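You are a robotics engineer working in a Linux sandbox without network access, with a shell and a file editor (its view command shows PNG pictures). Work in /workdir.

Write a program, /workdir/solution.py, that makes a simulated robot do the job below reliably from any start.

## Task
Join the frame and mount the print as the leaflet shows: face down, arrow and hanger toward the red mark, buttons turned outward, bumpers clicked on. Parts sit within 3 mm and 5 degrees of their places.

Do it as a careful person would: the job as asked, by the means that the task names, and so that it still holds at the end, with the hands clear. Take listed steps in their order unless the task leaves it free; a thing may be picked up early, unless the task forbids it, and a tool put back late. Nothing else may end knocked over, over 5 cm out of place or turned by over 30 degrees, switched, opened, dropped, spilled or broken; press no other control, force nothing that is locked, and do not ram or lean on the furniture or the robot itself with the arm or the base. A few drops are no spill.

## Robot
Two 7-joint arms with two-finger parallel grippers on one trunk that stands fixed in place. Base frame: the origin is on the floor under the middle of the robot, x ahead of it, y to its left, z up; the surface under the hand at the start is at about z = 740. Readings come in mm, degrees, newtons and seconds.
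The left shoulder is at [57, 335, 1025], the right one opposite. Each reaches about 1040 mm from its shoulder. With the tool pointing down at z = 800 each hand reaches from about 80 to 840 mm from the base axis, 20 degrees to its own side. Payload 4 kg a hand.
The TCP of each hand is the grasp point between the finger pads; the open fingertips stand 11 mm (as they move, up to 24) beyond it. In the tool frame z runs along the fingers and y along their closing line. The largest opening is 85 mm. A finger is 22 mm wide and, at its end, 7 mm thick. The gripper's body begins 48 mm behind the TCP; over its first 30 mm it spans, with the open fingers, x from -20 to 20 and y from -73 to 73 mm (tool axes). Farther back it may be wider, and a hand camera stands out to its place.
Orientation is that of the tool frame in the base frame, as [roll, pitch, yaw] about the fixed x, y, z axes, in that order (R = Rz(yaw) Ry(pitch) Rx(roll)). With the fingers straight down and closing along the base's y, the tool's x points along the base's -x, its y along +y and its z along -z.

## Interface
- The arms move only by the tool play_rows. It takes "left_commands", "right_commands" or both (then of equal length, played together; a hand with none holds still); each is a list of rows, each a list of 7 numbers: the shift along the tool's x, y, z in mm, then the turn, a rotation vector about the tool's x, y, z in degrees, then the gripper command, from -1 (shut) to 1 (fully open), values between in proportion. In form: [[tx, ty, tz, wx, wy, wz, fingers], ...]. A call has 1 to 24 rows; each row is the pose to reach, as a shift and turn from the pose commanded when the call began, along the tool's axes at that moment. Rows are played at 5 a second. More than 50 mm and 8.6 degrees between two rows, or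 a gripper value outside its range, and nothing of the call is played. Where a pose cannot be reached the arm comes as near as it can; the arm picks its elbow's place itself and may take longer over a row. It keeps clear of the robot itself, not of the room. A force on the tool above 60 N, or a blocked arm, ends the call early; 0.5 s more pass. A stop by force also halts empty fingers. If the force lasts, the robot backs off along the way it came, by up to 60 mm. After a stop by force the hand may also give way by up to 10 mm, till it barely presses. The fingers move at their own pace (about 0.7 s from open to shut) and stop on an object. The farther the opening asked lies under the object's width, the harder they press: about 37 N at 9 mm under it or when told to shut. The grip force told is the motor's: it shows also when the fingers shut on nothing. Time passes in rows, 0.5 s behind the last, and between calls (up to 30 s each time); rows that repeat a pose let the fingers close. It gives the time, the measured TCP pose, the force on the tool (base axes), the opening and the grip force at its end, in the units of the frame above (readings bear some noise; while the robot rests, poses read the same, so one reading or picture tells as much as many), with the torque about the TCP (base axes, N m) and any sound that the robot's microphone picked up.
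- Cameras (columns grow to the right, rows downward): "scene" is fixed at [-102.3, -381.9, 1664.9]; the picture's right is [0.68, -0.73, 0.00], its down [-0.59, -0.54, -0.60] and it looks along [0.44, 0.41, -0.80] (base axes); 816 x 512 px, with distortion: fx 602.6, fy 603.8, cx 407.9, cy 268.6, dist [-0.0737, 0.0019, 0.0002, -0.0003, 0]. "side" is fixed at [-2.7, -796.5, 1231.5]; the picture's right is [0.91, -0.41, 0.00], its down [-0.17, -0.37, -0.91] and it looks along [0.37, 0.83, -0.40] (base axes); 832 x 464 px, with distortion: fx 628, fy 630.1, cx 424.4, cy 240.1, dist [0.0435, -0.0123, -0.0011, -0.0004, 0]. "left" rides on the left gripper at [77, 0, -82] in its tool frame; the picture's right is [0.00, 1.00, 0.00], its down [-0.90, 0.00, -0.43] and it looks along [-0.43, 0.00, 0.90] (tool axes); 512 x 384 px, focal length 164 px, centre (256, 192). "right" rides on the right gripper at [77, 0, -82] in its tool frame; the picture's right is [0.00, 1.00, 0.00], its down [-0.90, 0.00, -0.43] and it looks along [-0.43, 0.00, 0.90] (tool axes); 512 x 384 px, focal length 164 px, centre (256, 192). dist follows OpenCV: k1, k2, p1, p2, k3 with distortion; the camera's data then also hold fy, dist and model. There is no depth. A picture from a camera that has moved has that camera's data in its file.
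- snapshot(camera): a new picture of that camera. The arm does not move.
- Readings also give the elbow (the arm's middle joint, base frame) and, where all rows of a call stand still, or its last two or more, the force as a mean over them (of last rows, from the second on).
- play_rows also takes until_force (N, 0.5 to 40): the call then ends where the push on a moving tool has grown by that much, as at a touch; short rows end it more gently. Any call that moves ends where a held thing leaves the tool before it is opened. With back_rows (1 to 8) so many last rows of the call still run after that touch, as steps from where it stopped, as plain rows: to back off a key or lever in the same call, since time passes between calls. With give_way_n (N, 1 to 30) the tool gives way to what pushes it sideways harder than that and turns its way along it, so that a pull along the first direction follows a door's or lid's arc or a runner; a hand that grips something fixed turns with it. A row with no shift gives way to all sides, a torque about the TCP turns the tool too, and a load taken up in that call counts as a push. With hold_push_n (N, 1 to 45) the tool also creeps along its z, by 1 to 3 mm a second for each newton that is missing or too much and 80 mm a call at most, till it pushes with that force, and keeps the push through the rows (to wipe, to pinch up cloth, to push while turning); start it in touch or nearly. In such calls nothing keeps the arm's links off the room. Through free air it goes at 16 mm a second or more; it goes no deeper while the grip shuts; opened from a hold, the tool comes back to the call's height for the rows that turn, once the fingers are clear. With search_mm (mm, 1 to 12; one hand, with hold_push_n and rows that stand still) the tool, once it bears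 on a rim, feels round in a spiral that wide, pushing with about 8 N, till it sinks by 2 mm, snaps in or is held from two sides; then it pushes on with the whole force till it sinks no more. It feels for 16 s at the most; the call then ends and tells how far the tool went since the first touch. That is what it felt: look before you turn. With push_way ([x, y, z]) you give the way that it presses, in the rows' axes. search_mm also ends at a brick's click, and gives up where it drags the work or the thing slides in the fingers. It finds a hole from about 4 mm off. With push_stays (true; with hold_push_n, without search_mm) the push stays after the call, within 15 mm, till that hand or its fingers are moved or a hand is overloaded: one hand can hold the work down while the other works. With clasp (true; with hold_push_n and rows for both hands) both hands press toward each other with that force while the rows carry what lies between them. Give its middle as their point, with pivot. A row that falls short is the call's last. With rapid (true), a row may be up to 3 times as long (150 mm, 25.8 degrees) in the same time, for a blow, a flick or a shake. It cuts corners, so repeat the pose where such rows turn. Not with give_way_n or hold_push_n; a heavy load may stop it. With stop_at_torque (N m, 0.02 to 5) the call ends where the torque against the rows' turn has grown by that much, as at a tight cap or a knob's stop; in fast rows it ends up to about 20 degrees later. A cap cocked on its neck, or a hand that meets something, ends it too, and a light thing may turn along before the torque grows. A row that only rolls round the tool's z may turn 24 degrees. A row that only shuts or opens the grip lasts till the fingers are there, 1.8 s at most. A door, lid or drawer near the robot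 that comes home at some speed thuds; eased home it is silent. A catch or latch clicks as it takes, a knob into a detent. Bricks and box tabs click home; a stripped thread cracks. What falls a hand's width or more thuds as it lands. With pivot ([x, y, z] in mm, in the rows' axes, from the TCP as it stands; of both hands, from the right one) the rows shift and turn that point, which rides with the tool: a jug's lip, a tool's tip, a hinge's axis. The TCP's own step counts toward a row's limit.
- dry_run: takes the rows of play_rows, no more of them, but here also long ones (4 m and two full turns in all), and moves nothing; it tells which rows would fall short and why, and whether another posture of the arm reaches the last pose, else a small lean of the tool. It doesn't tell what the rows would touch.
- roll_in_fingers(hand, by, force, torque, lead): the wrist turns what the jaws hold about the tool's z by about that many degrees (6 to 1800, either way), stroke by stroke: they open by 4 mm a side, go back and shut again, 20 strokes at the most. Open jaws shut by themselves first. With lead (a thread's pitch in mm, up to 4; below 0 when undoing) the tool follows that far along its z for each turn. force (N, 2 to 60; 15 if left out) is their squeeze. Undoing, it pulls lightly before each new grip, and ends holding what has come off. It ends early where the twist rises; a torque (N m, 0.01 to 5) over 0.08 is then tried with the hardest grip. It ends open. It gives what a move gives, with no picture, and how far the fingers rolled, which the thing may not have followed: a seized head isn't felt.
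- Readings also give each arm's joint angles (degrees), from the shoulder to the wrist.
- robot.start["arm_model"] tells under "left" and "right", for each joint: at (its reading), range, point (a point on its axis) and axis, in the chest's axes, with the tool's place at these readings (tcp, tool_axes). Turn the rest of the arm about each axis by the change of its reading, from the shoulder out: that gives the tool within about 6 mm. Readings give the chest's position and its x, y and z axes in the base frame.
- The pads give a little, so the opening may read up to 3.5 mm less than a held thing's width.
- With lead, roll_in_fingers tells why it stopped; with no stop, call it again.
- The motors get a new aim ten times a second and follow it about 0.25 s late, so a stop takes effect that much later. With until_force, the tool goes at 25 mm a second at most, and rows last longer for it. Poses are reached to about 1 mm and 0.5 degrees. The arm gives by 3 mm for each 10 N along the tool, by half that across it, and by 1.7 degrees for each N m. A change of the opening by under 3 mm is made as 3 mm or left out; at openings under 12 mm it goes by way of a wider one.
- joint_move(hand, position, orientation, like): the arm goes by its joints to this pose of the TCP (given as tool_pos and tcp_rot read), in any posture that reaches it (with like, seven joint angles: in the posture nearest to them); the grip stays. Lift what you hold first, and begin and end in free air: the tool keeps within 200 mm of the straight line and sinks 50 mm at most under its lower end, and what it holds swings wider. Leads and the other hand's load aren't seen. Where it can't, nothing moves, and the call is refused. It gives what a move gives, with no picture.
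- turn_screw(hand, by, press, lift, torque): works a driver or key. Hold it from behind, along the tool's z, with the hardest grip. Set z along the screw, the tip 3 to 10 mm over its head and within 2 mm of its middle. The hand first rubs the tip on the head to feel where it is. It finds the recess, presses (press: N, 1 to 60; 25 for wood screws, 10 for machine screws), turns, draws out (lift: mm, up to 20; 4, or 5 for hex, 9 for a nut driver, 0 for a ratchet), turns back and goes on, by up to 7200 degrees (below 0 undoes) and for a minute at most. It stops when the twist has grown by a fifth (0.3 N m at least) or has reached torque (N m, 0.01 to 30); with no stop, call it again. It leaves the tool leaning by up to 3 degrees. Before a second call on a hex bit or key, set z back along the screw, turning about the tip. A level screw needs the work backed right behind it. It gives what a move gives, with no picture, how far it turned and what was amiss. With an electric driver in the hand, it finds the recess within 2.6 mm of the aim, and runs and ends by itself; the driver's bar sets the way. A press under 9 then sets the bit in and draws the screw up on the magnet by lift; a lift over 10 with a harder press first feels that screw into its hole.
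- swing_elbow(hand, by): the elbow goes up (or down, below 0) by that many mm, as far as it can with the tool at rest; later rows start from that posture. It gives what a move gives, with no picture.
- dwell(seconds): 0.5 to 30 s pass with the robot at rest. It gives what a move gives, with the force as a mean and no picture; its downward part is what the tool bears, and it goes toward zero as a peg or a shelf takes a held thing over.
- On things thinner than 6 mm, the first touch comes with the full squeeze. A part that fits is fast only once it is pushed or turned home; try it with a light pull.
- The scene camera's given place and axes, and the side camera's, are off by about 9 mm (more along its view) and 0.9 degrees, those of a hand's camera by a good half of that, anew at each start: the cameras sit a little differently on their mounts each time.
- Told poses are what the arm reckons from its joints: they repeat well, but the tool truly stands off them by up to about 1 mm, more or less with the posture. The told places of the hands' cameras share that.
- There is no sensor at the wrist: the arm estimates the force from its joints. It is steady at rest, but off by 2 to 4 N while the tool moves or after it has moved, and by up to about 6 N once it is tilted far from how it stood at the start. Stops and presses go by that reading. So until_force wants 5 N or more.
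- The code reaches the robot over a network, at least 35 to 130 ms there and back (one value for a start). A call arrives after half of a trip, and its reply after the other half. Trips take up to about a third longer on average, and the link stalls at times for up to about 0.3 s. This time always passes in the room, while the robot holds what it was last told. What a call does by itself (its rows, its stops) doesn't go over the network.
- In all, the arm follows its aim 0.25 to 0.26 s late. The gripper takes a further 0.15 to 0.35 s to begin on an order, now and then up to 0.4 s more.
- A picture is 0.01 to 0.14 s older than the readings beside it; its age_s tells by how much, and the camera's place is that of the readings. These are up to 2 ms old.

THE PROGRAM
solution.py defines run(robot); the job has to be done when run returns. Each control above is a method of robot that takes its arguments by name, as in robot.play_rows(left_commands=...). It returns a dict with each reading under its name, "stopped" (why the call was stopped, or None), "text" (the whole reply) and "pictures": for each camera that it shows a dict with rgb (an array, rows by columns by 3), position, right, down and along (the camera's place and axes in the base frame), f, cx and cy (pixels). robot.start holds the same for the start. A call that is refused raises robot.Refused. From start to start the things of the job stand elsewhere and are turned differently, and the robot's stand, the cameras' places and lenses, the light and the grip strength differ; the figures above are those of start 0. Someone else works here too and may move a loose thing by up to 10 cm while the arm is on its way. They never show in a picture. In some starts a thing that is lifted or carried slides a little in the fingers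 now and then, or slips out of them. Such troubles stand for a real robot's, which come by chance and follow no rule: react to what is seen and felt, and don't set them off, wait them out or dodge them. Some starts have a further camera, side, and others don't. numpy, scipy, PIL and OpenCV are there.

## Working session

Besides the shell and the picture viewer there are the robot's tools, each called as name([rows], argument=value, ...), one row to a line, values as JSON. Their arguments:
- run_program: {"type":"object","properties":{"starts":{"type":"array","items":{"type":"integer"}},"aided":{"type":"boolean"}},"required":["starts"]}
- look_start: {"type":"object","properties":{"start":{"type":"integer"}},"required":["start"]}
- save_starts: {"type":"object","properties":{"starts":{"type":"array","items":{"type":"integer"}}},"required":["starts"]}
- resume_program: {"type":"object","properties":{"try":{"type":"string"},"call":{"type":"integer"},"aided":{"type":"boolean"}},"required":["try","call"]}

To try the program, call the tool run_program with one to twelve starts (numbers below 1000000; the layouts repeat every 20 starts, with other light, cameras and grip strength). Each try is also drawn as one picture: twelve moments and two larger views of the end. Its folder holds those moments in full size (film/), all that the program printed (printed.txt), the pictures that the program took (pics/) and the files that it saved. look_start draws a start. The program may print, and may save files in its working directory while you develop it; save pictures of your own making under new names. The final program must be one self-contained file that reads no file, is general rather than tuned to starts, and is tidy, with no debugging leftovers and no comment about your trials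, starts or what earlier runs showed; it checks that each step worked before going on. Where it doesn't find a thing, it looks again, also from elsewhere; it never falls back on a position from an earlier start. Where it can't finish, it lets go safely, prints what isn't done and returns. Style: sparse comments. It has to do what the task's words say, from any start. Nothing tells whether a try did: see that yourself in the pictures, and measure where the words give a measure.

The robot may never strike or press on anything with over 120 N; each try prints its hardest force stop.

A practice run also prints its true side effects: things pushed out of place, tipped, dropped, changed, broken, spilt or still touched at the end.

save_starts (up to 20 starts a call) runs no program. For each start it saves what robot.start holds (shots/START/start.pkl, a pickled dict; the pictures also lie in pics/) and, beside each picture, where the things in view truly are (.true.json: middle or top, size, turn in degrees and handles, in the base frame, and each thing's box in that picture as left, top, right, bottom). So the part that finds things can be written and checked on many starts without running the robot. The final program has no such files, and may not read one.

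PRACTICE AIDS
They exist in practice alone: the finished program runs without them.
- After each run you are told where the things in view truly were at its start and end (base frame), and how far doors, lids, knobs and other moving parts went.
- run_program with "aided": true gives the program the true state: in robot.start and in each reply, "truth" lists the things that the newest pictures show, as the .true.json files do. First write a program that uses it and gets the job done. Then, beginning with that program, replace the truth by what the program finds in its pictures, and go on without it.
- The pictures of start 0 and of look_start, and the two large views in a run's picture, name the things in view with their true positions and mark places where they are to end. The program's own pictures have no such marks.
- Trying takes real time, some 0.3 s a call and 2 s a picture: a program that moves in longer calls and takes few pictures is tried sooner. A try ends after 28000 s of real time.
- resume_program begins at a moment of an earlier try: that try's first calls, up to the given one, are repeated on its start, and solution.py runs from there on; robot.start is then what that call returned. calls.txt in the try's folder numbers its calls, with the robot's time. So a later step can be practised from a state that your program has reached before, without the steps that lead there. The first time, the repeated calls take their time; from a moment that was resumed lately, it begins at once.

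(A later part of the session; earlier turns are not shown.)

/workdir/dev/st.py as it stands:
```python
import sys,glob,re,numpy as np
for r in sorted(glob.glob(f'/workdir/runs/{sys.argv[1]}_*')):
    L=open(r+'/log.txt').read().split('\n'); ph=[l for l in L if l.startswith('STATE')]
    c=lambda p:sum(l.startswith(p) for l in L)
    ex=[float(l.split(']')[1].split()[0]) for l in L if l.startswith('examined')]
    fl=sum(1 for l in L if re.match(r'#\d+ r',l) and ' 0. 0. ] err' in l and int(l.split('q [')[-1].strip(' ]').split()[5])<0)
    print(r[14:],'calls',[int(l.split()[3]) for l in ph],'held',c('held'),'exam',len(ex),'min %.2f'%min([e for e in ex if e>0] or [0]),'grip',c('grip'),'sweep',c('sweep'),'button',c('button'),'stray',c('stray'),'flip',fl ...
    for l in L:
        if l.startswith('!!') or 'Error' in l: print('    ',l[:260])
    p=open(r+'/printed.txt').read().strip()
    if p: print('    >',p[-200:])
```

run_program(starts=[35,45,46,49,50,51,55,41])

```text
start 35: the program ran to its end; ended at 749 s after 518 calls; force stops 1, the hardest at 60 N; side effects: none; picture: runs/044_start35/film.png
truly, at the start (base frame, mm): long moulding middle [569.0, -258.0, 760.0], turned 77.0 degrees; long moulding middle [355.0, -200.0, 761.0], turned -90.0 degrees; short moulding middle [408.0, -148.0, 761.0], turned 91.0 degrees; short moulding middle [269.0, -289.0, 761.0], turned 65.0 degrees; butterfly key middle [331.0, 259.0, 758.0], turned 0.0 degrees; butterfly key middle [279.0, 186.0, 758.0], turned -25.0 degrees; butterfly key middle [268.0, 16.0, 758.0], turned 50.0 degrees; butterfly key middle [550.0, 13.0, 758.0], turned 10.0 degrees; acrylic sheet middle [252.0, 395.0, 817.0], turned -90.0 degrees; large window mount middle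 [338.0, 395.0, 817.0], turned -90.0 degrees; river print middle [423.0, 395.0, 817.0], turned 90.0 degrees; buttoned back middle [508.0, 395.0, 817.0], turned -90.0 degrees; wall bumper middle [260.0, 155.0, 757.0], turned 27.0 degrees; wall bumper middle [264.0, 91.0, 757.0], turned 163.0 degrees; upper right frame button middle [504.0, 353.0, 871.0], turned to -0.0 degrees (shut 90.0, open 0.0); right frame button middle [505.0, 316.0, 815.0], turned to -0.0 degrees (shut 90.0, open 0.0)
truly, at the end (base frame, mm): long moulding middle [334.0, 100.0, 771.0], turned -89.0 degrees; long moulding middle [488.0, 102.0, 771.0], turned 91.0 degrees; short moulding middle [410.0, 203.0, 771.0], turned -179.0 degrees; short moulding middle [412.0, -1.0, 771.0], turned 1.0 degrees; butterfly key middle [403.0, 101.0, 768.0], turned 45.0 degrees; butterfly key middle [329.0, 206.0, 775.0], turned 45.0 degrees; butterfly key middle [491.0, 208.0, 775.0], turned 136.0 degrees; butterfly key middle [544.0, 16.0, 758.0], turned 11.0 degrees; acrylic sheet middle [239.0, 394.0, 817.0], turned -89.0 degrees; large window mount middle [326.0, 400.0, 817.0], turned -89.0 degrees; river print middle [409.0, 397.0, 817.0], turned 91.0 degrees; buttoned back middle [496.0, 398.0, 817.0], turned -89.0 degrees; wall bumper middle [253.0, 155.0, 757.0], turned 28.0 degrees; wall bumper middle [257.0, 91.0, 757.0], turned 164.0 degrees; upper left frame button middle [491.0, 436.0, 871.0], turned to -0.0 degrees (shut 90.0, open 0.0); upper right frame button middle [492.0, 356.0, 871.0], turned to -0.0 degrees (shut 90.0, open 0.0)
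truly, parts that move: upper right frame button turns from 90 (shut) to 0 (open) degrees: -0 at the start, -0 to -0 on the way, -0 at the end; right frame button turns from 90 (shut) to 0 (open) degrees: -0 at the start, -0 to -0 on the way, 0 at the end; upper left frame button turns from 90 (shut) to 0 (open) degrees: -0 at the start, -0 to -0 on the way, -0 at the end
Stopped, as a key did not go into its socket. Not done: pressing in the keys, laying in the acrylic, laying in the mount, laying in the print, laying in the back, turning the buttons, clicking on the bumpers.

start 45: the program ran to its end; ended at 1110 s after 765 calls; force stops 0; side effects: none; picture: runs/044_start45/film.png
truly, at the start (base frame, mm): long moulding middle [596.0, -341.0, 761.0], turned -120.0 degrees; long moulding middle [432.0, -268.0, 761.0], turned 93.0 degrees; short moulding middle [485.0, -300.0, 761.0], turned -90.0 degrees; short moulding middle [304.0, -382.0, 761.0], turned -76.0 degrees; butterfly key middle [424.0, 157.0, 758.0], turned 65.0 degrees; butterfly key middle [560.0, 160.0, 758.0], turned 83.0 degrees; butterfly key middle [341.0, -156.0, 758.0], turned 177.0 degrees; butterfly key middle [312.0, -94.0, 758.0], turned 51.0 degrees; acrylic sheet middle [302.0, 295.0, 817.0], turned -90.0 degrees; large window mount middle [388.0, 295.0, 817.0], turned -90.0 degrees; river print middle [473.0, 295.0, 817.0], turned 90.0 degrees; buttoned back middle [557.0, 295.0, 817.0], turned -90.0 degrees; wall bumper middle [335.0, 4.0, 757.0], turned 79.0 degrees; wall bumper middle [302.0, -25.0, 757.0], turned -90.0 degrees; joining jig middle [467.0, 0.0, 761.0], turned -90.0 degrees; joining board middle [437.0, 0.0, 755.0], turned -90.0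 degrees
truly, at the end (base frame, mm): long moulding middle [390.0, 1.0, 771.0], turned -90.0 degrees; long moulding middle [545.0, 1.0, 771.0], turned 90.0 degrees; short moulding middle [468.0, 103.0, 771.0], turned 180.0 degrees; short moulding middle [468.0, -101.0, 771.0], turned 0.0 degrees; butterfly key middle [387.0, 107.0, 775.0], turned 45.0 degrees; butterfly key middle [548.0, -105.0, 775.0], turned 46.0 degrees; butterfly key middle [386.0, -105.0, 775.0], turned 137.0 degrees; butterfly key middle [549.0, 107.0, 775.0], turned 135.0 degrees; acrylic sheet middle [466.0, 2.0, 768.0], turned -90.0 degrees; large window mount middle [467.0, 2.0, 770.0], turned -90.0 degrees; river print middle [467.0, 2.0, 771.0], turned -90.0 degrees; buttoned back middle [469.0, 2.0, 776.0], turned -90.0 degrees; wall bumper middle [431.0, 70.0, 780.0], turned 65.0 degrees; wall bumper middle [431.0, -66.0, 780.0], turned -132.0 degrees; baby t-shirt middle [735.0, 371.0, 775.0], its own corners (two of the hem, then the upper outer ends) [[767.0, 393.0, 745.0], [785.0, 324.0, 745.0], [774.0, 309.0, 745.0], [671.0, 419.0, 745.0]], the middle of its top edge [732.0, 327.0, 782.0], 22% lying open
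truly, parts that move: upper left frame button turns from 90 (shut) to 0 (open) degrees: -0 at the start, -0 to 89.1 on the way, 89.1 at the end; left frame button turns from 90 (shut) to 0 (open) degrees: 0 at the start, 0 to 90 on the way, 90 at the end; upper right frame button turns from 90 (shut) to 0 (open) degrees: -0 at the start, -0 to 90 on the way, 90 at the end; right frame button turns from 90 (shut) to 0 (open) degrees: 0 at the start, 0 to 89.6 on the way, 89.6 at the end; lower right frame button turns from 90 (shut) to 0 (open) degrees: 0 at the start, 0 to 90 on the way, 90 at the end; lower left frame button turns from 90 (shut) to 0 (open) degrees: 0 at the start, 0 to 90 on the way, 90 at the end

start 46: the program ran to its end; ended at 1106 s after 809 calls; force stops 0; side effects: none; picture: runs/044_start46/film.png
truly, at the start (base frame, mm): long moulding middle [565.0, -350.0, 761.0], turned -90.0 degrees; long moulding middle [405.0, -350.0, 761.0], turned -90.0 degrees; short moulding middle [487.0, -448.0, 761.0], turned 89.0 degrees; short moulding middle [281.0, -281.0, 761.0], turned 102.0 degrees; butterfly key middle [310.0, 96.0, 758.0], turned -23.0 degrees; butterfly key middle [324.0, 26.0, 758.0], turned -63.0 degrees; butterfly key middle [333.0, -62.0, 758.0], turned 3.0 degrees; butterfly key middle [589.0, -207.0, 758.0], turned -127.0 degrees; acrylic sheet middle [302.0, 245.0, 817.0], turned -90.0 degrees; large window mount middle [388.0, 245.0, 817.0], turned -90.0 degrees; river print middle [473.0, 245.0, 817.0], turned 90.0 degrees; buttoned back middle [558.0, 245.0, 817.0], turned -90.0 degrees; wall bumper middle [339.0, -117.0, 757.0], turned 174.0 degrees; wall bumper middle [302.0, -8.0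, 757.0], turned 0.0 degrees; upper right frame button middle [554.0, 203.0, 871.0], turned to -0.0 degrees (shut 90.0, open 0.0); right frame button middle [555.0, 166.0, 815.0], turned to 0.0 degrees (shut 90.0, open 0.0)
truly, at the end (base frame, mm): long moulding middle [545.0, -50.0, 771.0], turned 90.0 degrees; long moulding middle [390.0, -49.0, 771.0], turned -90.0 degrees; short moulding middle [468.0, 53.0, 771.0], turned 180.0 degrees; short moulding middle [467.0, -151.0, 771.0], turned 0.0 degrees; butterfly key middle [386.0, -155.0, 775.0], turned -44.0 degrees; butterfly key middle [549.0, 56.0, 775.0], turned -47.0 degrees; butterfly key middle [548.0, -155.0, 775.0], turned 44.0 degrees; butterfly key middle [387.0, 57.0, 775.0], turned -135.0 degrees; acrylic sheet middle [467.0, -48.0, 768.0], turned -90.0 degrees; large window mount middle [467.0, -48.0, 770.0], turned -90.0 degrees; river print middle [467.0, -48.0, 771.0], turned -90.0 degrees; buttoned back middle [469.0, -48.0, 776.0], turned -90.0 degrees; wall bumper middle [431.0, 20.0, 780.0], turned 175.0 degrees; wall bumper middle [431.0, -116.0, 780.0], turned -45.0 degrees; right frame button middle [469.0, -129.0, 779.0], turned to 90.0 degrees (shut 90.0, open 0.0); baby t-shirt middle [735.0, 320.0, 775.0], its own corners (two of the hem, then the upper outer ends) [[767.0, 343.0, 745.0], [785.0, 273.0, 745.0], [774.0, 259.0, 745.0], [671.0, 369.0, 745.0]], the middle of its top edge [732.0, 277.0, 782.0], 22% lying open
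truly, parts that move: upper right frame button turns from 90 (shut) to 0 (open) degrees: -0 at the start, -0 to 90 on the way, 90 at the end; right frame button turns from 90 (shut) to 0 (open) degrees: 0 at the start, 0 to 90 on the way, 90 at the end; upper left frame button turns from 90 (shut) to 0 (open) degrees: -0 at the start, -0 to 90 on the way, 90 at the end; left frame button turns from 90 (shut) to 0 (open) degrees: 0 at the start, 0 to 90 on the way, 90 at the end; lower right frame button turns from 90 (shut) to 0 (open) degrees: 0 at the start, 0 to 90 on the way, 90 at the end; lower left frame button turns from 90 (shut) to 0 (open) degrees: 0 at the start, 0 to 90 on the way, 90 at the end

start 49: the program ran to its end; ended at 1109 s after 804 calls; force stops 0; side effects: none; picture: runs/044_start49/film.png
truly, at the start (base frame, mm): long moulding middle [527.0, -314.0, 761.0], turned -85.0 degrees; long moulding middle [355.0, -250.0, 761.0], turned -90.0 degrees; short moulding middle [402.0, -298.0, 761.0], turned -90.0 degrees; short moulding middle [275.0, -250.0, 761.0], turned -90.0 degrees; butterfly key middle [265.0, 146.0, 758.0], turned 31.0 degrees; butterfly key middle [286.0, 111.0, 758.0], turned 103.0 degrees; butterfly key middle [282.0, -28.0, 758.0], turned -7.0 degrees; butterfly key middle [285.0, 47.0, 758.0], turned -70.0 degrees; acrylic sheet middle [252.0, 345.0, 817.0], turned -90.0 degrees; large window mount middle [338.0, 345.0, 817.0], turned -90.0 degrees; river print middle [423.0, 345.0, 817.0], turned 90.0 degrees; buttoned back middle [507.0, 345.0, 817.0], turned -90.0 degrees; wall bumper middle [263.0, -102.0, 757.0], turned 172.0 degrees; wall bumper middle [252.0, 25.0, 757.0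], turned -90.0 degrees; upper right frame button middle [504.0, 303.0, 871.0], turned to -0.0 degrees (shut 90.0, open 0.0); right frame button middle [505.0, 266.0, 815.0], turned to 0.0 degrees (shut 90.0, open 0.0)
truly, at the end (base frame, mm): long moulding middle [495.0, 50.0, 771.0], turned 90.0 degrees; long moulding middle [341.0, 50.0, 771.0], turned -90.0 degrees; short moulding middle [418.0, 152.0, 771.0], turned -180.0 degrees; short moulding middle [418.0, -52.0, 771.0], turned 0.0 degrees; butterfly key middle [499.0, -56.0, 775.0], turned 44.0 degrees; butterfly key middle [499.0, 156.0, 775.0], turned -46.0 degrees; butterfly key middle [337.0, -56.0, 775.0], turned -47.0 degrees; river print middle [418.0, 51.0, 771.0], turned -90.0 degrees; buttoned back middle [419.0, 51.0, 776.0], turned -90.0 degrees; wall bumper middle [381.0, 119.0, 780.0], turned 127.0 degrees; wall bumper middle [381.0, -17.0, 780.0], turned -135.0 degrees; baby t-shirt middle [685.0, 421.0, 775.0], its own corners (two of the hem, then the upper outer ends) [[717.0, 443.0, 745.0], [735.0, 374.0, 745.0], [724.0, 359.0, 745.0], [621.0, 469.0, 745.0]], the middle of its top edge [682.0, 377.0, 782.0], 22% lying open; card tray middle [685.0, 420.0, 767.0], turned 90.0 degrees; upper left frame button middle [475.0, 91.0, 779.0], turned to 90.0 degrees (shut 90.0, open 0.0); lower left frame button middle [363.0, 91.0, 779.0], turned to 90.0 degrees (shut 90.0, open 0.0)
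truly, parts that move: upper right frame button turns from 90 (shut) to 0 (open) degrees: -0 at the start, -0 to 90 on the way, 90 at the end; right frame button turns from 90 (shut) to 0 (open) degrees: 0 at the start, 0 to 90 on the way, 90 at the end; upper left frame button turns from 90 (shut) to 0 (open) degrees: -0 at the start, -0 to 90 on the way, 90 at the end; lower right frame button turns from 90 (shut) to 0 (open) degrees: 0 at the start, 0 to 90 on the way, 90 at the end; lower left frame button turns from 90 (shut) to 0 (open) degrees: 0 at the start, 0 to 90 on the way, 90 at the end; left frame button turns from 90 (shut) to 0 (open) degrees: 0 at the start, 0 to 90 on the way, 90 at the end

start 50: the program ran to its end; ended at 758 s after 523 calls; force stops 0; side effects: none; picture: runs/044_start50/film.png
truly, at the start (base frame, mm): long moulding middle [594.0, -180.0, 761.0], turned 86.0 degrees; long moulding middle [405.0, -150.0, 761.0], turned -90.0 degrees; short moulding middle [485.0, -150.0, 761.0], turned -90.0 degrees; short moulding middle [331.0, -211.0, 761.0], turned 106.0 degrees; butterfly key middle [306.0, 308.0, 758.0], turned 91.0 degrees; butterfly key middle [318.0, 215.0, 758.0], turned -155.0 degrees; butterfly key middle [420.0, -5.0, 758.0], turned 4.0 degrees; butterfly key middle [318.0, 50.0, 758.0], turned 35.0 degrees; acrylic sheet middle [302.0, 445.0, 817.0], turned -90.0 degrees; large window mount middle [388.0, 445.0, 817.0], turned -90.0 degrees; river print middle [473.0, 445.0, 817.0], turned 90.0 degrees; buttoned back middle [557.0, 445.0, 817.0], turned -90.0 degrees; wall bumper middle [431.0, 304.0, 757.0], turned 112.0 degrees; wall bumper middle [332.0, 102.0, 757.0], turned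 -13.0 degrees; upper right frame button middle [554.0, 403.0, 871.0], turned to -0.0 degrees (shut 90.0, open 0.0); upper left frame button middle [554.0, 483.0, 871.0], turned to -0.0 degrees (shut 90.0, open 0.0)
truly, at the end (base frame, mm): long moulding middle [545.0, 150.0, 771.0], turned 90.0 degrees; long moulding middle [390.0, 150.0, 771.0], turned -90.0 degrees; short moulding middle [468.0, 48.0, 771.0], turned 0.0 degrees; short moulding middle [467.0, 253.0, 771.0], turned -180.0 degrees; butterfly key middle [306.0, 308.0, 758.0], turned 91.0 degrees; butterfly key middle [549.0, 44.0, 775.0], turned -135.0 degrees; butterfly key middle [386.0, 257.0, 775.0], turned 45.0 degrees; butterfly key middle [548.0, 256.0, 775.0], turned -46.0 degrees; acrylic sheet middle [302.0, 445.0, 817.0], turned -90.0 degrees; large window mount middle [388.0, 445.0, 817.0], turned -90.0 degrees; river print middle [473.0, 445.0, 817.0], turned 90.0 degrees; buttoned back middle [557.0, 445.0, 817.0], turned -90.0 degrees; wall bumper middle [431.0, 304.0, 757.0], turned 112.0 degrees; wall bumper middle [332.0, 102.0, 757.0], turned -13.0 degrees; upper right frame button middle [552.0, 403.0, 871.0], turned to -0.0 degrees (shut 90.0, open 0.0); upper left frame button middle [552.0, 483.0, 871.0], turned to -0.0 degrees (shut 90.0, open 0.0)
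truly, parts that move: upper right frame button turns from 90 (shut) to 0 (open) degrees: -0 at the start, -0 to -0 on the way, -0 at the end; upper left frame button turns from 90 (shut) to 0 (open) degrees: -0 at the start, -0 to -0 on the way, -0 at the end; right frame button turns from 90 (shut) to 0 (open) degrees: 0 at the start, 0 to 0 on the way, 0 at the end
Stopped, as a key could not be picked up. Not done: pressing in the keys, laying in the acrylic, laying in the mount, laying in the print, laying in the back, turning the buttons, clicking on the bumpers.

start 51: the program ran to its end; ended at 1146 s after 806 calls; force stops 0; side effects: none; picture: runs/044_start51/film.png
truly, at the start (base frame, mm): long moulding middle [515.0, -250.0, 761.0], turned -90.0 degrees; long moulding middle [355.0, -250.0, 761.0], turned -90.0 degrees; short moulding middle [435.0, -250.0, 761.0], turned -90.0 degrees; short moulding middle [249.0, -316.0, 761.0], turned -56.0 degrees; butterfly key middle [426.0, -105.0, 758.0], turned 38.0 degrees; butterfly key middle [279.0, 206.0, 758.0], turned -174.0 degrees; butterfly key middle [277.0, 71.0, 758.0], turned 27.0 degrees; butterfly key middle [256.0, -108.0, 758.0], turned 174.0 degrees; acrylic sheet middle [252.0, 345.0, 817.0], turned -90.0 degrees; large window mount middle [338.0, 345.0, 817.0], turned -90.0 degrees; river print middle [423.0, 345.0, 817.0], turned 90.0 degrees; buttoned back middle [508.0, 345.0, 817.0], turned -90.0 degrees; wall bumper middle [284.0, 151.0, 757.0], turned 9.0 degrees; wall bumper middle [287.0, 7.0, 757.0], turned -49.0 degrees; upper right frame button middle [504.0, 303.0, 871.0], turned to -0.0 degrees (shut 90.0, open 0.0); right frame button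 middle [505.0, 266.0, 815.0], turned to 0.0 degrees (shut 90.0, open 0.0)
truly, at the end (base frame, mm): long moulding middle [340.0, 50.0, 771.0], turned -90.0 degrees; long moulding middle [495.0, 50.0, 771.0], turned 90.0 degrees; short moulding middle [418.0, 152.0, 771.0], turned 180.0 degrees; short moulding middle [417.0, -53.0, 771.0], turned 0.0 degrees; butterfly key middle [337.0, 156.0, 775.0], turned 45.0 degrees; butterfly key middle [498.0, -57.0, 775.0], turned -136.0 degrees; butterfly key middle [336.0, -56.0, 775.0], turned -46.0 degrees; butterfly key middle [499.0, 156.0, 775.0], turned 134.0 degrees; acrylic sheet middle [417.0, 51.0, 768.0], turned -90.0 degrees; large window mount middle [417.0, 51.0, 770.0], turned -90.0 degrees; river print middle [417.0, 51.0, 771.0], turned -90.0 degrees; buttoned back middle [417.0, 49.0, 776.0], turned -90.0 degrees; wall bumper middle [380.0, -20.0, 780.0], turned -17.0 degrees; wall bumper middle [379.0, 116.0, 780.0], turned -61.0 degrees; baby t-shirt middle [685.0, 420.0, 775.0], its own corners (two of the hem, then the upper outer ends) [[717.0, 443.0, 745.0], [735.0, 373.0, 745.0], [724.0, 359.0, 745.0], [621.0, 469.0, 745.0]], the middle of its top edge [682.0, 377.0, 782.0], 22% lying open; card tray middle [685.0, 420.0, 767.0], turned 90.0 degrees
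truly, parts that move: upper right frame button turns from 90 (shut) to 0 (open) degrees: -0 at the start, -0 to 90 on the way, 90 at the end; right frame button turns from 90 (shut) to 0 (open) degrees: 0 at the start, 0 to 90 on the way, 90 at the end; upper left frame button turns from 90 (shut) to 0 (open) degrees: -0 at the start, -0 to 90 on the way, 90 at the end; lower right frame button turns from 90 (shut) to 0 (open) degrees: 0 at the start, 0 to 90 on the way, 90 at the end; lower left frame button turns from 90 (shut) to 0 (open) degrees: 0 at the start, 0 to 90 on the way, 90 at the end; left frame button turns from 90 (shut) to 0 (open) degrees: 0 at the start, 0 to 90 on the way, 90 at the end

start 55: the program ran to its end; ended at 1098 s after 738 calls; force stops 1, the hardest at 76 N; side effects: none; picture: runs/044_start55/film.png
truly, at the start (base frame, mm): long moulding middle [569.0, -258.0, 760.0], turned 77.0 degrees; long moulding middle [355.0, -200.0, 761.0], turned -90.0 degrees; short moulding middle [408.0, -148.0, 761.0], turned 91.0 degrees; short moulding middle [269.0, -289.0, 761.0], turned 65.0 degrees; butterfly key middle [331.0, 259.0, 758.0], turned 0.0 degrees; butterfly key middle [279.0, 186.0, 758.0], turned -25.0 degrees; butterfly key middle [268.0, 16.0, 758.0], turned 50.0 degrees; butterfly key middle [550.0, 13.0, 758.0], turned 10.0 degrees; acrylic sheet middle [252.0, 395.0, 817.0], turned -90.0 degrees; large window mount middle [338.0, 395.0, 817.0], turned -90.0 degrees; river print middle [423.0, 395.0, 817.0], turned 90.0 degrees; buttoned back middle [507.0, 395.0, 817.0], turned -90.0 degrees; wall bumper middle [260.0, 155.0, 757.0], turned 27.0 degrees; wall bumper middle [264.0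, 91.0, 757.0], turned 163.0 degrees; upper right frame button middle [504.0, 353.0, 871.0], turned to -0.0 degrees (shut 90.0, open 0.0); right frame button middle [505.0, 316.0, 815.0], turned to -0.0 degrees (shut 90.0, open 0.0)
truly, at the end (base frame, mm): long moulding middle [339.0, 100.0, 772.0], turned -90.0 degrees; long moulding middle [496.0, 101.0, 779.0], turned 90.0 degrees; short moulding middle [415.0, 202.0, 780.0], turned 180.0 degrees; short moulding middle [416.0, -2.0, 771.0], turned 0.0 degrees; butterfly key middle [544.0, -22.0, 758.0], turned -178.0 degrees; butterfly key middle [335.0, 206.0, 777.0], turned 46.0 degrees; butterfly key middle [477.0, 202.0, 804.0], turned -7.0 degrees; butterfly key middle [335.0, -6.0, 776.0], turned 136.0 degrees; acrylic sheet middle [415.0, 100.0, 777.0], turned -90.0 degrees; large window mount middle [420.0, 103.0, 785.0], turned -94.0 degrees; river print middle [423.0, 395.0, 817.0], turned 90.0 degrees; buttoned back middle [507.0, 395.0, 817.0], turned -90.0 degrees; wall bumper middle [260.0, 155.0, 757.0], turned 27.0 degrees; wall bumper middle [264.0, 91.0, 757.0], turned 163.0 degrees; upper left frame button middle [502.0, 433.0, 871.0], turned to -0.0 degrees (shut 90.0, open 0.0); upper right frame button middle [502.0, 353.0, 871.0], turned to -0.0 degrees (shut 90.0, open 0.0)
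truly, parts that move: upper right frame button turns from 90 (shut) to 0 (open) degrees: -0 at the start, -0 to -0 on the way, -0 at the end; right frame button turns from 90 (shut) to 0 (open) degrees: -0 at the start, -0 to -0 on the way, 0 at the end; upper left frame button turns from 90 (shut) to 0 (open) degrees: -0 at the start, -0 to -0 on the way, -0 at the end
Stopped, as a sheet does not lie flat in the frame. Not done: laying in the mount, laying in the print, laying in the back, turning the buttons, clicking on the bumpers.

start 41: the program ran to its end; ended at 498 s after 403 calls; force stops 0; side effects: none; picture: runs/044_start41/film.png
truly, at the start (base frame, mm): long moulding middle [597.0, -293.0, 761.0], turned -65.0 degrees; long moulding middle [394.0, -272.0, 761.0], turned 92.0 degrees; short moulding middle [485.0, -250.0, 761.0], turned -90.0 degrees; short moulding middle [314.0, -296.0, 761.0], turned -107.0 degrees; butterfly key middle [314.0, 74.0, 758.0], turned 99.0 degrees; butterfly key middle [337.0, 119.0, 758.0], turned 178.0 degrees; butterfly key middle [354.0, -105.0, 758.0], turned 15.0 degrees; butterfly key middle [302.0, -46.0, 758.0], turned 15.0 degrees; acrylic sheet middle [302.0, 345.0, 817.0], turned -90.0 degrees; large window mount middle [388.0, 345.0, 817.0], turned -90.0 degrees; river print middle [473.0, 345.0, 817.0], turned 90.0 degrees; buttoned back middle [557.0, 345.0, 817.0], turned -90.0 degrees; wall bumper middle [333.0, 18.0, 757.0], turned 72.0 degrees; wall bumper middle [431.0, -107.0, 757.0], turned 49.0 degrees; upper right frame button middle [554.0, 303.0, 871.0], turned to -0.0 degrees (shut 90.0, open 0.0); right frame button middle [555.0, 266.0, 815.0], turned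 to 0.0 degrees (shut 90.0, open 0.0)
truly, at the end (base frame, mm): long moulding middle [390.0, 50.0, 771.0], turned -90.0 degrees; long moulding middle [544.0, 50.0, 771.0], turned 90.0 degrees; short moulding middle [466.0, 152.0, 771.0], turned -180.0 degrees; short moulding middle [467.0, -52.0, 771.0], turned 0.0 degrees; butterfly key middle [345.0, 95.0, 757.0], turned 87.0 degrees; butterfly key middle [337.0, 119.0, 758.0], turned 178.0 degrees; butterfly key middle [354.0, -105.0, 758.0], turned 15.0 degrees; butterfly key middle [547.0, 156.0, 775.0], turned -45.0 degrees; acrylic sheet middle [302.0, 345.0, 817.0], turned -90.0 degrees; large window mount middle [388.0, 345.0, 817.0], turned -90.0 degrees; river print middle [473.0, 345.0, 817.0], turned 90.0 degrees; buttoned back middle [557.0, 345.0, 817.0], turned -90.0 degrees; wall bumper middle [333.0, 18.0, 757.0], turned 72.0 degrees; wall bumper middle [431.0, -107.0, 757.0], turned 49.0 degrees; right frame button middle [554.0, 266.0, 815.0], turned to 0.0 degrees (shut 90.0, open 0.0); baby t-shirt middle [735.0, 421.0, 775.0], its own corners (two of the hem, then the upper outer ends) [[767.0, 443.0, 745.0], [785.0, 374.0, 745.0], [774.0, 359.0, 745.0], [671.0, 469.0, 745.0]], the middle of its top edge [732.0, 377.0, 782.0], 22% lying open
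truly, parts that move: upper right frame button turns from 90 (shut) to 0 (open) degrees: -0 at the start, -0 to -0 on the way, -0 at the end; right frame button turns from 90 (shut) to 0 (open) degrees: 0 at the start, 0 to 0 on the way, 0 at the end; upper left frame button turns from 90 (shut) to 0 (open) degrees: -0 at the start, -0 to -0 on the way, -0 at the end; left frame button turns from 90 (shut) to 0 (open) degrees: 0 at the start, 0 to 0 on the way, 0 at the end
Stopped, as a key could not be picked up. Not done: pressing in the keys, laying in the acrylic, laying in the mount, laying in the print, laying in the back, turning the buttons, clicking on the bumpers.
```

```bash
cd /workdir; python3 dev/st.py 044; cut -c1-200 runs/044_start41/log.txt | awk '/STATE 8/{p=1} p' | grep -v '^#' | head -90
```

```text
044_start35 calls [67, 192] held 4 exam 13 min 0.80 grip 10 sweep 0 button 0 stray 0 flip 0 short 0
     !! l [332.11 253.61 836.63 90. 12. -0. ] pose [335.24 246.9 844.6 89.6 12.79 -0.97] Upset('the left hand was stopped: stopped in row 1 (left hand): the held thing left the tool; the commanded pose is now the measured one')
     !! l [322.99 254.17 836.63 90. 12. -0. ] pose [348.94 302.2 900. 90.04 9. 0.5 ] Upset('the left hand was stopped: stopped in row 7 (left hand): the force on the tool passed its limit at 60 N (the readings are from after the stop); the commanded pose is now the
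    >  as a key did not go into its socket. Not done: pressing in the keys, laying in the acrylic, laying in the mount, laying in the print, laying in the back, turning the buttons, clicking on the bumpers.
044_start41 calls [67, 185] held 4 exam 14 min 0.73 grip 14 sweep 0 button 0 stray 0 flip 0 short 0
     !! l [393.04 162.96 835.5 45.47 0. 0. ] pose [354.44 119.43 831.5 71.8 -0.22 0.28] Upset('the left hand was stopped: stopped in row 4 (left hand): the held thing left the tool; the commanded pose is now the measured one')
    > ped, as a key could not be picked up. Not done: pressing in the keys, laying in the acrylic, laying in the mount, laying in the print, laying in the back, turning the buttons, clicking on the bumpers.
044_start45 calls [67, 177, 416, 455, 492, 543, 579, 681, 761] held 4 exam 8 min 0.76 grip 8 sweep 0 button 12 stray 0 flip 0 short 0
044_start46 calls [67, 186, 457, 495, 532, 584, 621, 727, 805] held 4 exam 7 min 0.86 grip 7 sweep 0 button 12 stray 0 flip 0 short 0
044_start49 calls [67, 188, 435, 475, 512, 574, 622, 721, 800] held 4 exam 8 min 0.75 grip 8 sweep 2 button 12 stray 0 flip 0 short 0
     !! l [339.78 155.78 816.13 45.15 1.67 11.88] pose [339.92 155.8 815.8 44.91 1.94 11.73] Upset('the left hand was stopped: stopped in row 2 (left hand): the held thing left the tool; the commanded pose is now the measured one')
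044_start50 calls [67, 176] held 4 exam 18 min 0.66 grip 17 sweep 0 button 0 stray 0 flip 0 short 0
    > ped, as a key could not be picked up. Not done: pressing in the keys, laying in the acrylic, laying in the mount, laying in the print, laying in the back, turning the buttons, clicking on the bumpers.
044_start51 calls [67, 185, 455, 495, 532, 583, 620, 722, 802] held 4 exam 10 min 0.81 grip 9 sweep 0 button 12 stray 0 flip 0 short 0
044_start55 calls [67, 195, 514, 554] held 4 exam 8 min 0.83 grip 7 sweep 12 button 0 stray 0 flip 0 short 0
     !! l [331.93 255.86 801.63 90.15 12. -0. ] pose [333.55 242.86 816.1 88.97 14.28 -1.23] Upset('the left hand was stopped: stopped in row 1 (left hand): the force on the tool passed its limit at 76 N (the readings are from after the stop); the commanded pose is
    > Stopped, as a sheet does not lie flat in the frame. Not done: laying in the mount, laying in the print, laying in the back, turning the buttons, clicking on the bumpers.
STATE 8 call 185
VIEW 32 right [467.47 30. 878.9 -89.6 -0. 0.4 ]
jig [ 0.69 -0.1 0. 0.29] 1.0
VIEW 33 left [447.19 -19.87 904.06 0.6 -0. 0.1 ]
specks [array([300.64, -46.09, 752. , 1. ]), array([312.53, 75.95, 752. , 1. ]), array([336.01, 122.82, 752. , 1. ]), array([ 353.86, -106.22, 752. , 1. ])]
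VIEW 34 left [377.09 -44.99 822.26 0.7 0.1 0.1 ]
examined [300.64 -46.09 752. ] 0.901662 [302.4 -45.26 752. 16. ] 0
plan 0.30500000000000016 left [302.4 -45.26 782.3 196. 0. -0. ] 19.0 None
VIEW 35 left [301.88 -44.56 836.5 196. 0.1 0.03]
pinch [302.4 -45.26 782.3 196. 0. -0. ] 19.0 seen [302.39 -45.38 752. 14.84] [-0.01 -0.12 0. -1.16] 0.8076923076923077
grip [ -0.29 0. -30.2 0. ] 11.2
VIEW 36 left [540.24 164.21 834.33 135.7 -0.07 -0.21]
socket [ 0.19 -0.34 0. 0. ] 1.0
sunk -6.399999999999977 [-2.2 -0.8 3.2]
VIEW 37 left [470.84 156.54 822. 180.4 -0.1 -0. ]
socket colour 0.012069222
felt 0.7000000000000455
pressed 781.2 [-10. 4.6 39.6]
felt 0.8000000000000682
VIEW 38 left [448.83 -20.77 903.97 0.3 0. -0.2 ]
specks [array([312.97, 75.85, 752. , 1. ]), array([336.55, 122.76, 752. , 1. ]), array([ 353.92, -106.26, 752. , 1. ])]
VIEW 39 left [389.78 76.72 821.73 0.6 0.2 -0.1 ]
examined [312.97 75.85 752. ] 0.87602496 [314.39 74.48 752. 100. ] 0
plan 0.17500000000000007 left [314.39 74.48 782.3 100. -0. -0. ] 19.0 None
VIEW 40 left [314.09 74.15 836.23 100.1 -0.2 -0.04]
pinch [314.39 74.48 782.3 100. -0. -0. ] 19.0 seen [314.66 74.75 752. 99.15] [ 0.27 0.27 0. -0.85] 0.9230769230769231
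grip [ -0.34 0. -30.5 0. ] 10.8
!! l [393.04 162.96 835.5 45.47 0. 0. ] pose [354.44 119.43 831.5 71.8 -0.22 0.28] Upset('the left hand was stopped: stopped in row 4 (left hand): the held thing left the tool; the commanded pose is n
VIEW 41 left [353.24 196.41 822.27 90.4 0.2 -0.1 ]
examined [354.32 119.33 807.9 ] 0.7316569 [337.89 119.34 752. 176. ] 0
plan 0.205 left [337.89 119.34 782.3 176. -0. -0. ] 19.0 None
VIEW 42 left [337.78 119.16 836.53 176. -0.09 0.11]
pinch [337.89 119.34 782.3 176. -0. -0. ] 19.0 seen [337.12 119.29 752. 178.81] [-0.77 -0.05 0. 2.81] 0.9130434782608695
grip [ 0.31 0. -34.9 0. ] 18.9
VIEW 43 left [260.13 119.08 821.93 180.6 -0.1 -0.2 ]
examined [337.89 119.34 752. 176. ] 0.8009887 [337.74 120.15 752. 0. ] 0
plan 0.225 left [337.74 120.15 782.3 180. -0. -0. ] 19.0 None
VIEW 44 left [337. 120.08 836.63 180. -0.1 0.1 ]
pinch [337.74 120.15 782.3 180. -0. -0. ] 19.0 seen [337.02 119.55 752. -0.65] [-0.73 -0.6 0. -0.65] 0.7692307692307693
grip [ -0.18 0. -34.6 0. ] 18.9
VIEW 45 left [260.89 119.35 822.16 180.4 -0.1 -0.1 ]
examined [337.74 120.15 752. 0. ] 0.8230665 [337.83 119.66 752. 176. ] 0
plan 0.205 left [337.83 119.66 782.3 176. -0. -0. ] 19.0 None
VIEW 46 left [337.55 119.03 836.43 175.8 0.18 -0.21]
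pinch [337.83 119.66 782.3 176. -0. -0. ] 19.0 seen [337.19 119.38 752. 179.72] [-0.64 -0.27 0. 3.72] 0.9565217391304348
grip [ 0.05 -0. -34.7 0. ] 18.9
VIEW 47 left [260.46 118.3 822.37 180.6 0.2 0.2 ]
examined [337.83 119.66 752. 176. ] 0.7943852 [337.62 119.58 752. 176. ] 0
plan 0.205 left [337.62 119.58 782.3 176. -0. -0. ] 19.0 None
VIEW 48 left [337.27 119.25 836.73 176.3 0.11 0.09]
pinch [337.62 119.58 782.3 176. -0. -0. ] 19.0 seen [337.24 119.49 752. 179.38] [-0.38 -0.08 0. 3.38] 0.8695652173913043
grip [ 0.21 -0. -34.8 0. ] 18.9
VIEW 49 left [260.6 119.35 822.03 180.5 -0. 0.1 ]
examined [337.62 119.58 752. 176. ] 0.81691134 [337.88 120.01 752. 0. ] 0
plan 0.225 left [337.88 120.01 782.3 180. -0. -0. ] 19.0 None
VIEW 50 left [337.8 120.25 836.03 180.5 -0. 0.1 ]
pinch [337.88 120.01 782.3 180. -0. -0. ] 19.0 seen [337.06 119.48 752. -1.85] [-0.82 -0.53 0. -1.85] 0.6923076923076923
grip [ 0.39 -0. -34.9 0. ] 18.9
VIEW 51 left [260.5 119.43 822.33 180.4 0.1 0.1 ]
examined [337.88 120.01 752. 0. ] 0.7894834 [337.7 119.36 752. 176. ] 0
plan 0.205 left [337.7 119.36 782.3 176. -0. -0. ] 19.0 None
VIEW 52 left [337.21 119.43 836. 176.2 0. -0. ]
pinch [337.7 119.36 782.3 176. -0. -0. ] 19.0 seen [337.44 119.55 752. 179.28] [-0.26 0.18 0. 3.28] 0.9130434782608695
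grip [ 0.21 -0. -34.6 0. ] 18.9
VIEW 53 left [260.05 119.01 822.4 180.5 -0.1 -0. ]
examined [337.7 119.36 752. 176. ] 0.7997287 [337.63 119.77 752. 176. ] 0
plan 0.205 left [337.63 119.77 782.3 176. -0. -0. ] 19.0 None
VIEW 54 left [337.31 120. 836.67 176.1 -0.19 0.21]
pinch [337.63 119.77 782.3 176. -0. -0. ] 19.0 seen [337.11 119.44 752. 177.98] [-0.51 -0.32 0. 1.98] 0.7692307692307693
grip [ 0.23 -0. -34.5 0. ] 18.9
VIEW 55 left [259.9 119.44 822.43 180.4 -0.1 0.1 ]
examined [337.63 119.77 752. 176. ] 0.79529697 [337.84 119.76 752. 0. ] 0
plan 0.225 left [337.84 119.76 782.3 180. -0. -0. ] 19.0 None
VIEW 56 left [337.28 120.21 836.66 179.8 -0.2 -0.1 ]
pinch [337.84 119.76 782.3 180. -0. -0. ] 19.0 seen [337.38 119.39 752. -0.25] [-0.45 -0.36 0. -0.25] 0.7692307692307693
grip [ 0.36 -0. -34.7 0. ] 18.9
VIEW 57 left [260.51 119.11 822. 180.3 0.2 0.3 ]
examined [337.84 119.76 752. 0. ] 0.80158716 [337.45 119.84 752. 0. ] 0
plan 0.225 left [337.45 119.84 782.3 180. -0. -0. ] 19.0 None
VIEW 58 left [336.76 119.68 836.27 179.8 0.2 0.2 ]
pinch [337.45 119.84 782.3 180. -0. -0. ] 19.0 seen [337.07 119.29 752. -0.77] [-0.38 -0.55 0. -0.77] 0.8076923076923077
grip [ -0.62 -0. -34.9 0. ] 18.9
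VIEW 59 left [260.24 119.3 822. 180.2 0.1 0. ]
examined [337.45 119.84 752. 0. ] 0.80185413 [337.58 119.78 752. 0. ] 0
plan 0.225 left [337.58 119.78 782.3 180. -0. -0. ] 19.0 None
VIEW 60 left [337.34 120.3 836.5 180.2 0.1 0. ]
pinch [337.58 119.78 782.3 180. -0. -0. ] 19.0 seen [337.52 119.48 752. -2.27] [-0.06 -0.3 0. -2.27] 0.7307692307692307
grip [ 0.42 -0. -34.7 0. ] 18.9
VIEW 61 left [260.74 119.06 822.6 180.6 0.1 0. ]
examined [337.58 119.78 752. 0. ] 0.8006067 [338.03 119.78 752. 176. ] 0
```

```bash
cd /workdir; cut -c1-200 runs/044_start50/log.txt | awk '/STATE 8/{p=1} p' | grep -v '^#' | tail -n +50 | head -70
```

```text
pressed 781.1 [-7. 1.9 39.7]
felt 0.6999999999999318
VIEW 47 left [448.41 79.52 904.17 0.5 0.1 -0.2 ]
specks [array([315.72, 217.69, 752. , 0.99]), array([421.3 , 266.59, 781. , 0.47])]
VIEW 48 right [316.05 140.3 821.3 -89.7 0. -0.1 ]
examined [315.72 217.69 752. ] 0.8112818 [318.11 214.63 752. 28. ] 0
plan 0.365 left [318.11 214.63 782.3 208. 0. -0. ] 19.0 None
VIEW 49 left [318.01 214.43 836.8 208. -0.09 -0.05]
pinch [318.11 214.63 782.3 208. 0. -0. ] 19.0 seen [317.89 214.13 752. 25.46] [-0.22 -0.51 0. -2.54] 0.92
grip [ -0.11 -0. -30.4 0. ] 10.9
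VIEW 50 left [541.57 35.66 834.1 225.1 0.07 0.07]
socket [0.57 0.49 0. 0. ] 1.0
sunk -6.399999999999977 [-0.3 1.8 4.4]
VIEW 51 left [494.47 -10.93 821.86 225.2 0.07 -0.07]
socket colour 0.016377471
felt 12.699999999999932
VIEW 52 left [495.47 -11.13 821.93 225.3 -0.07 0.07]
examined [549.18 43.93 781. 225.23] 0.65556955 [548.95 43.14 781. 44. ] 0
plan 0.455 left [548.95 43.14 811.3 44. -0. 0. ] 19.0 None
VIEW 53 left [548.61 42.69 865.56 44. -0.14 0. ]
pinch [548.95 43.14 811.3 44. -0. 0. ] 19.0 seen [548.81 43.28 781. 43.93] [-0.14 0.14 0. -0.07] 0.44
grip [ 0.61 -0. -29.9 0. ] 0.0
VIEW 54 left [548.75 119.22 822.53 90.1 -0.2 0.1 ]
examined [548.95 43.14 781. 44. ] 0.70974743 [549.24 43.04 781. 44. ] 0
plan 0.4549999999999999 left [549.24 43.04 811.3 44. -0. 0. ] 19.0 None
VIEW 55 left [549.53 42.59 865.93 44.1 0.14 -0. ]
pinch [549.24 43.04 811.3 44. -0. 0. ] 19.0 seen [548.89 43.03 781. 44.39] [-0.34 -0. 0. 0.39] 0.52
grip [ 0.28 -0. -30.7 0. ] 0.0
VIEW 56 left [548.96 119.04 822.73 90.2 0.1 0. ]
examined [549.24 43.04 781. 44. ] 0.6944199 [549.17 43.02 781. 44. ] 0
plan 0.4549999999999999 left [549.17 43.02 811.3 44. -0. 0. ] 19.0 None
VIEW 57 left [549.32 42.88 866. 44.1 -0.07 -0.07]
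pinch [549.17 43.02 811.3 44. -0. 0. ] 19.0 seen [549.06 43.16 781. 43.51] [-0.11 0.13 0. -0.49] 0.48
grip [ 0.28 -0. -30.2 0. ] 0.0
VIEW 58 left [548.86 119.5 822.3 90.2 -0. 0. ]
examined [549.17 43.02 781. 44. ] 0.69515365 [549.05 43.39 781. 44. ] 0
plan 0.4549999999999999 left [549.05 43.39 811.3 44. -0. 0. ] 19.0 None
VIEW 59 left [549.51 42.69 865.13 43.9 0.07 -0.07]
pinch [549.05 43.39 811.3 44. -0. 0. ] 19.0 seen [548.99 42.81 781. 45.3 ] [-0.06 -0.57 0. 1.3 ] 0.64
grip [ 0.12 0. -30.4 0. ] 0.0
VIEW 60 left [548.97 120.04 822.33 90.2 0.1 0.2 ]
examined [549.05 43.39 781. 44. ] 0.701814 [549.06 43.29 781. 44. ] 0
plan 0.4549999999999999 left [549.06 43.29 811.3 44. -0. 0. ] 19.0 None
VIEW 61 left [549.33 42.89 865.83 44.1 0.07 -0.07]
pinch [549.06 43.29 811.3 44. -0. 0. ] 19.0 seen [548.85 42.98 781. 47.33] [-0.21 -0.31 0. 3.33] 0.5714285714285714
grip [ -0.01 -0. -30.4 0. ] 0.0
VIEW 62 left [549.13 120.4 822.4 90.3 -0. 0. ]
examined [549.06 43.29 781. 44. ] 0.69494325 [549.19 43.72 781. 44. ] 0
plan 0.4549999999999999 left [549.19 43.72 811.3 44. -0. 0. ] 19.0 None
VIEW 63 left [549.32 43.49 865.5 44. -0.07 -0.07]
pinch [549.19 43.72 811.3 44. -0. 0. ] 19.0 seen [548.87 43.08 781. 46.17] [-0.32 -0.64 0. 2.17] 0.56
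grip [ 0.35 -0. -30. 0. ] 0.0
VIEW 64 left [549.14 120.95 821.93 90.1 0.1 -0.1 ]
examined [549.19 43.72 781. 44. ] 0.70164794 [549.22 43.43 781. 44. ] 0
plan 0.4549999999999999 left [549.22 43.43 811.3 44. -0. 0. ] 19.0 None
VIEW 65 left [549.52 43.28 865.76 44.2 -0.28 0.29]
pinch [549.22 43.43 811.3 44. -0. 0. ] 19.0 seen [548.86 42.97 781. 44.71] [-0.36 -0.47 0. 0.71] 0.64
grip [ 0.07 -0. -30.5 0. ] 0.0
VIEW 66 left [548.32 119.96 821.86 90.2 -0.1 0.1 ]
examined [549.22 43.43 781. 44. ] 0.6793106 [549.04 43.25 781. 44. ] 0
plan 0.4549999999999999 left [549.04 43.25 811.3 44. -0. 0. ] 19.0 None
VIEW 67 left [549.21 42.89 865.4 43.9 -0. -0. ]
pinch [549.04 43.25 811.3 44. -0. 0. ] 19.0 seen [548.58 42.91 781. 45.36] [-0.46 -0.34 0. 1.36] 0.6071428571428571
grip [ 0.18 -0. -29.7 0. ] 0.0
VIEW 68 left [548.62 120.06 822.36 90.2 -0.1 0.1 ]
examined [549.04 43.25 781. 44. ] 0.6741272 [549.07 43.36 781. 44. ] 0
plan 0.4549999999999999 left [549.07 43.36 811.3 44. -0. 0. ] 19.0 None
VIEW 69 left [549.52 43.49 865.26 44.1 -0.07 0.07]
pinch [549.07 43.36 811.3 44. -0. 0. ] 19.0 seen [548.92 43.21 781. 43.44] [-0.15 -0.15 0. -0.56] 0.6
grip [ 0.3 -0. -29.7 0. ] 0.0
```

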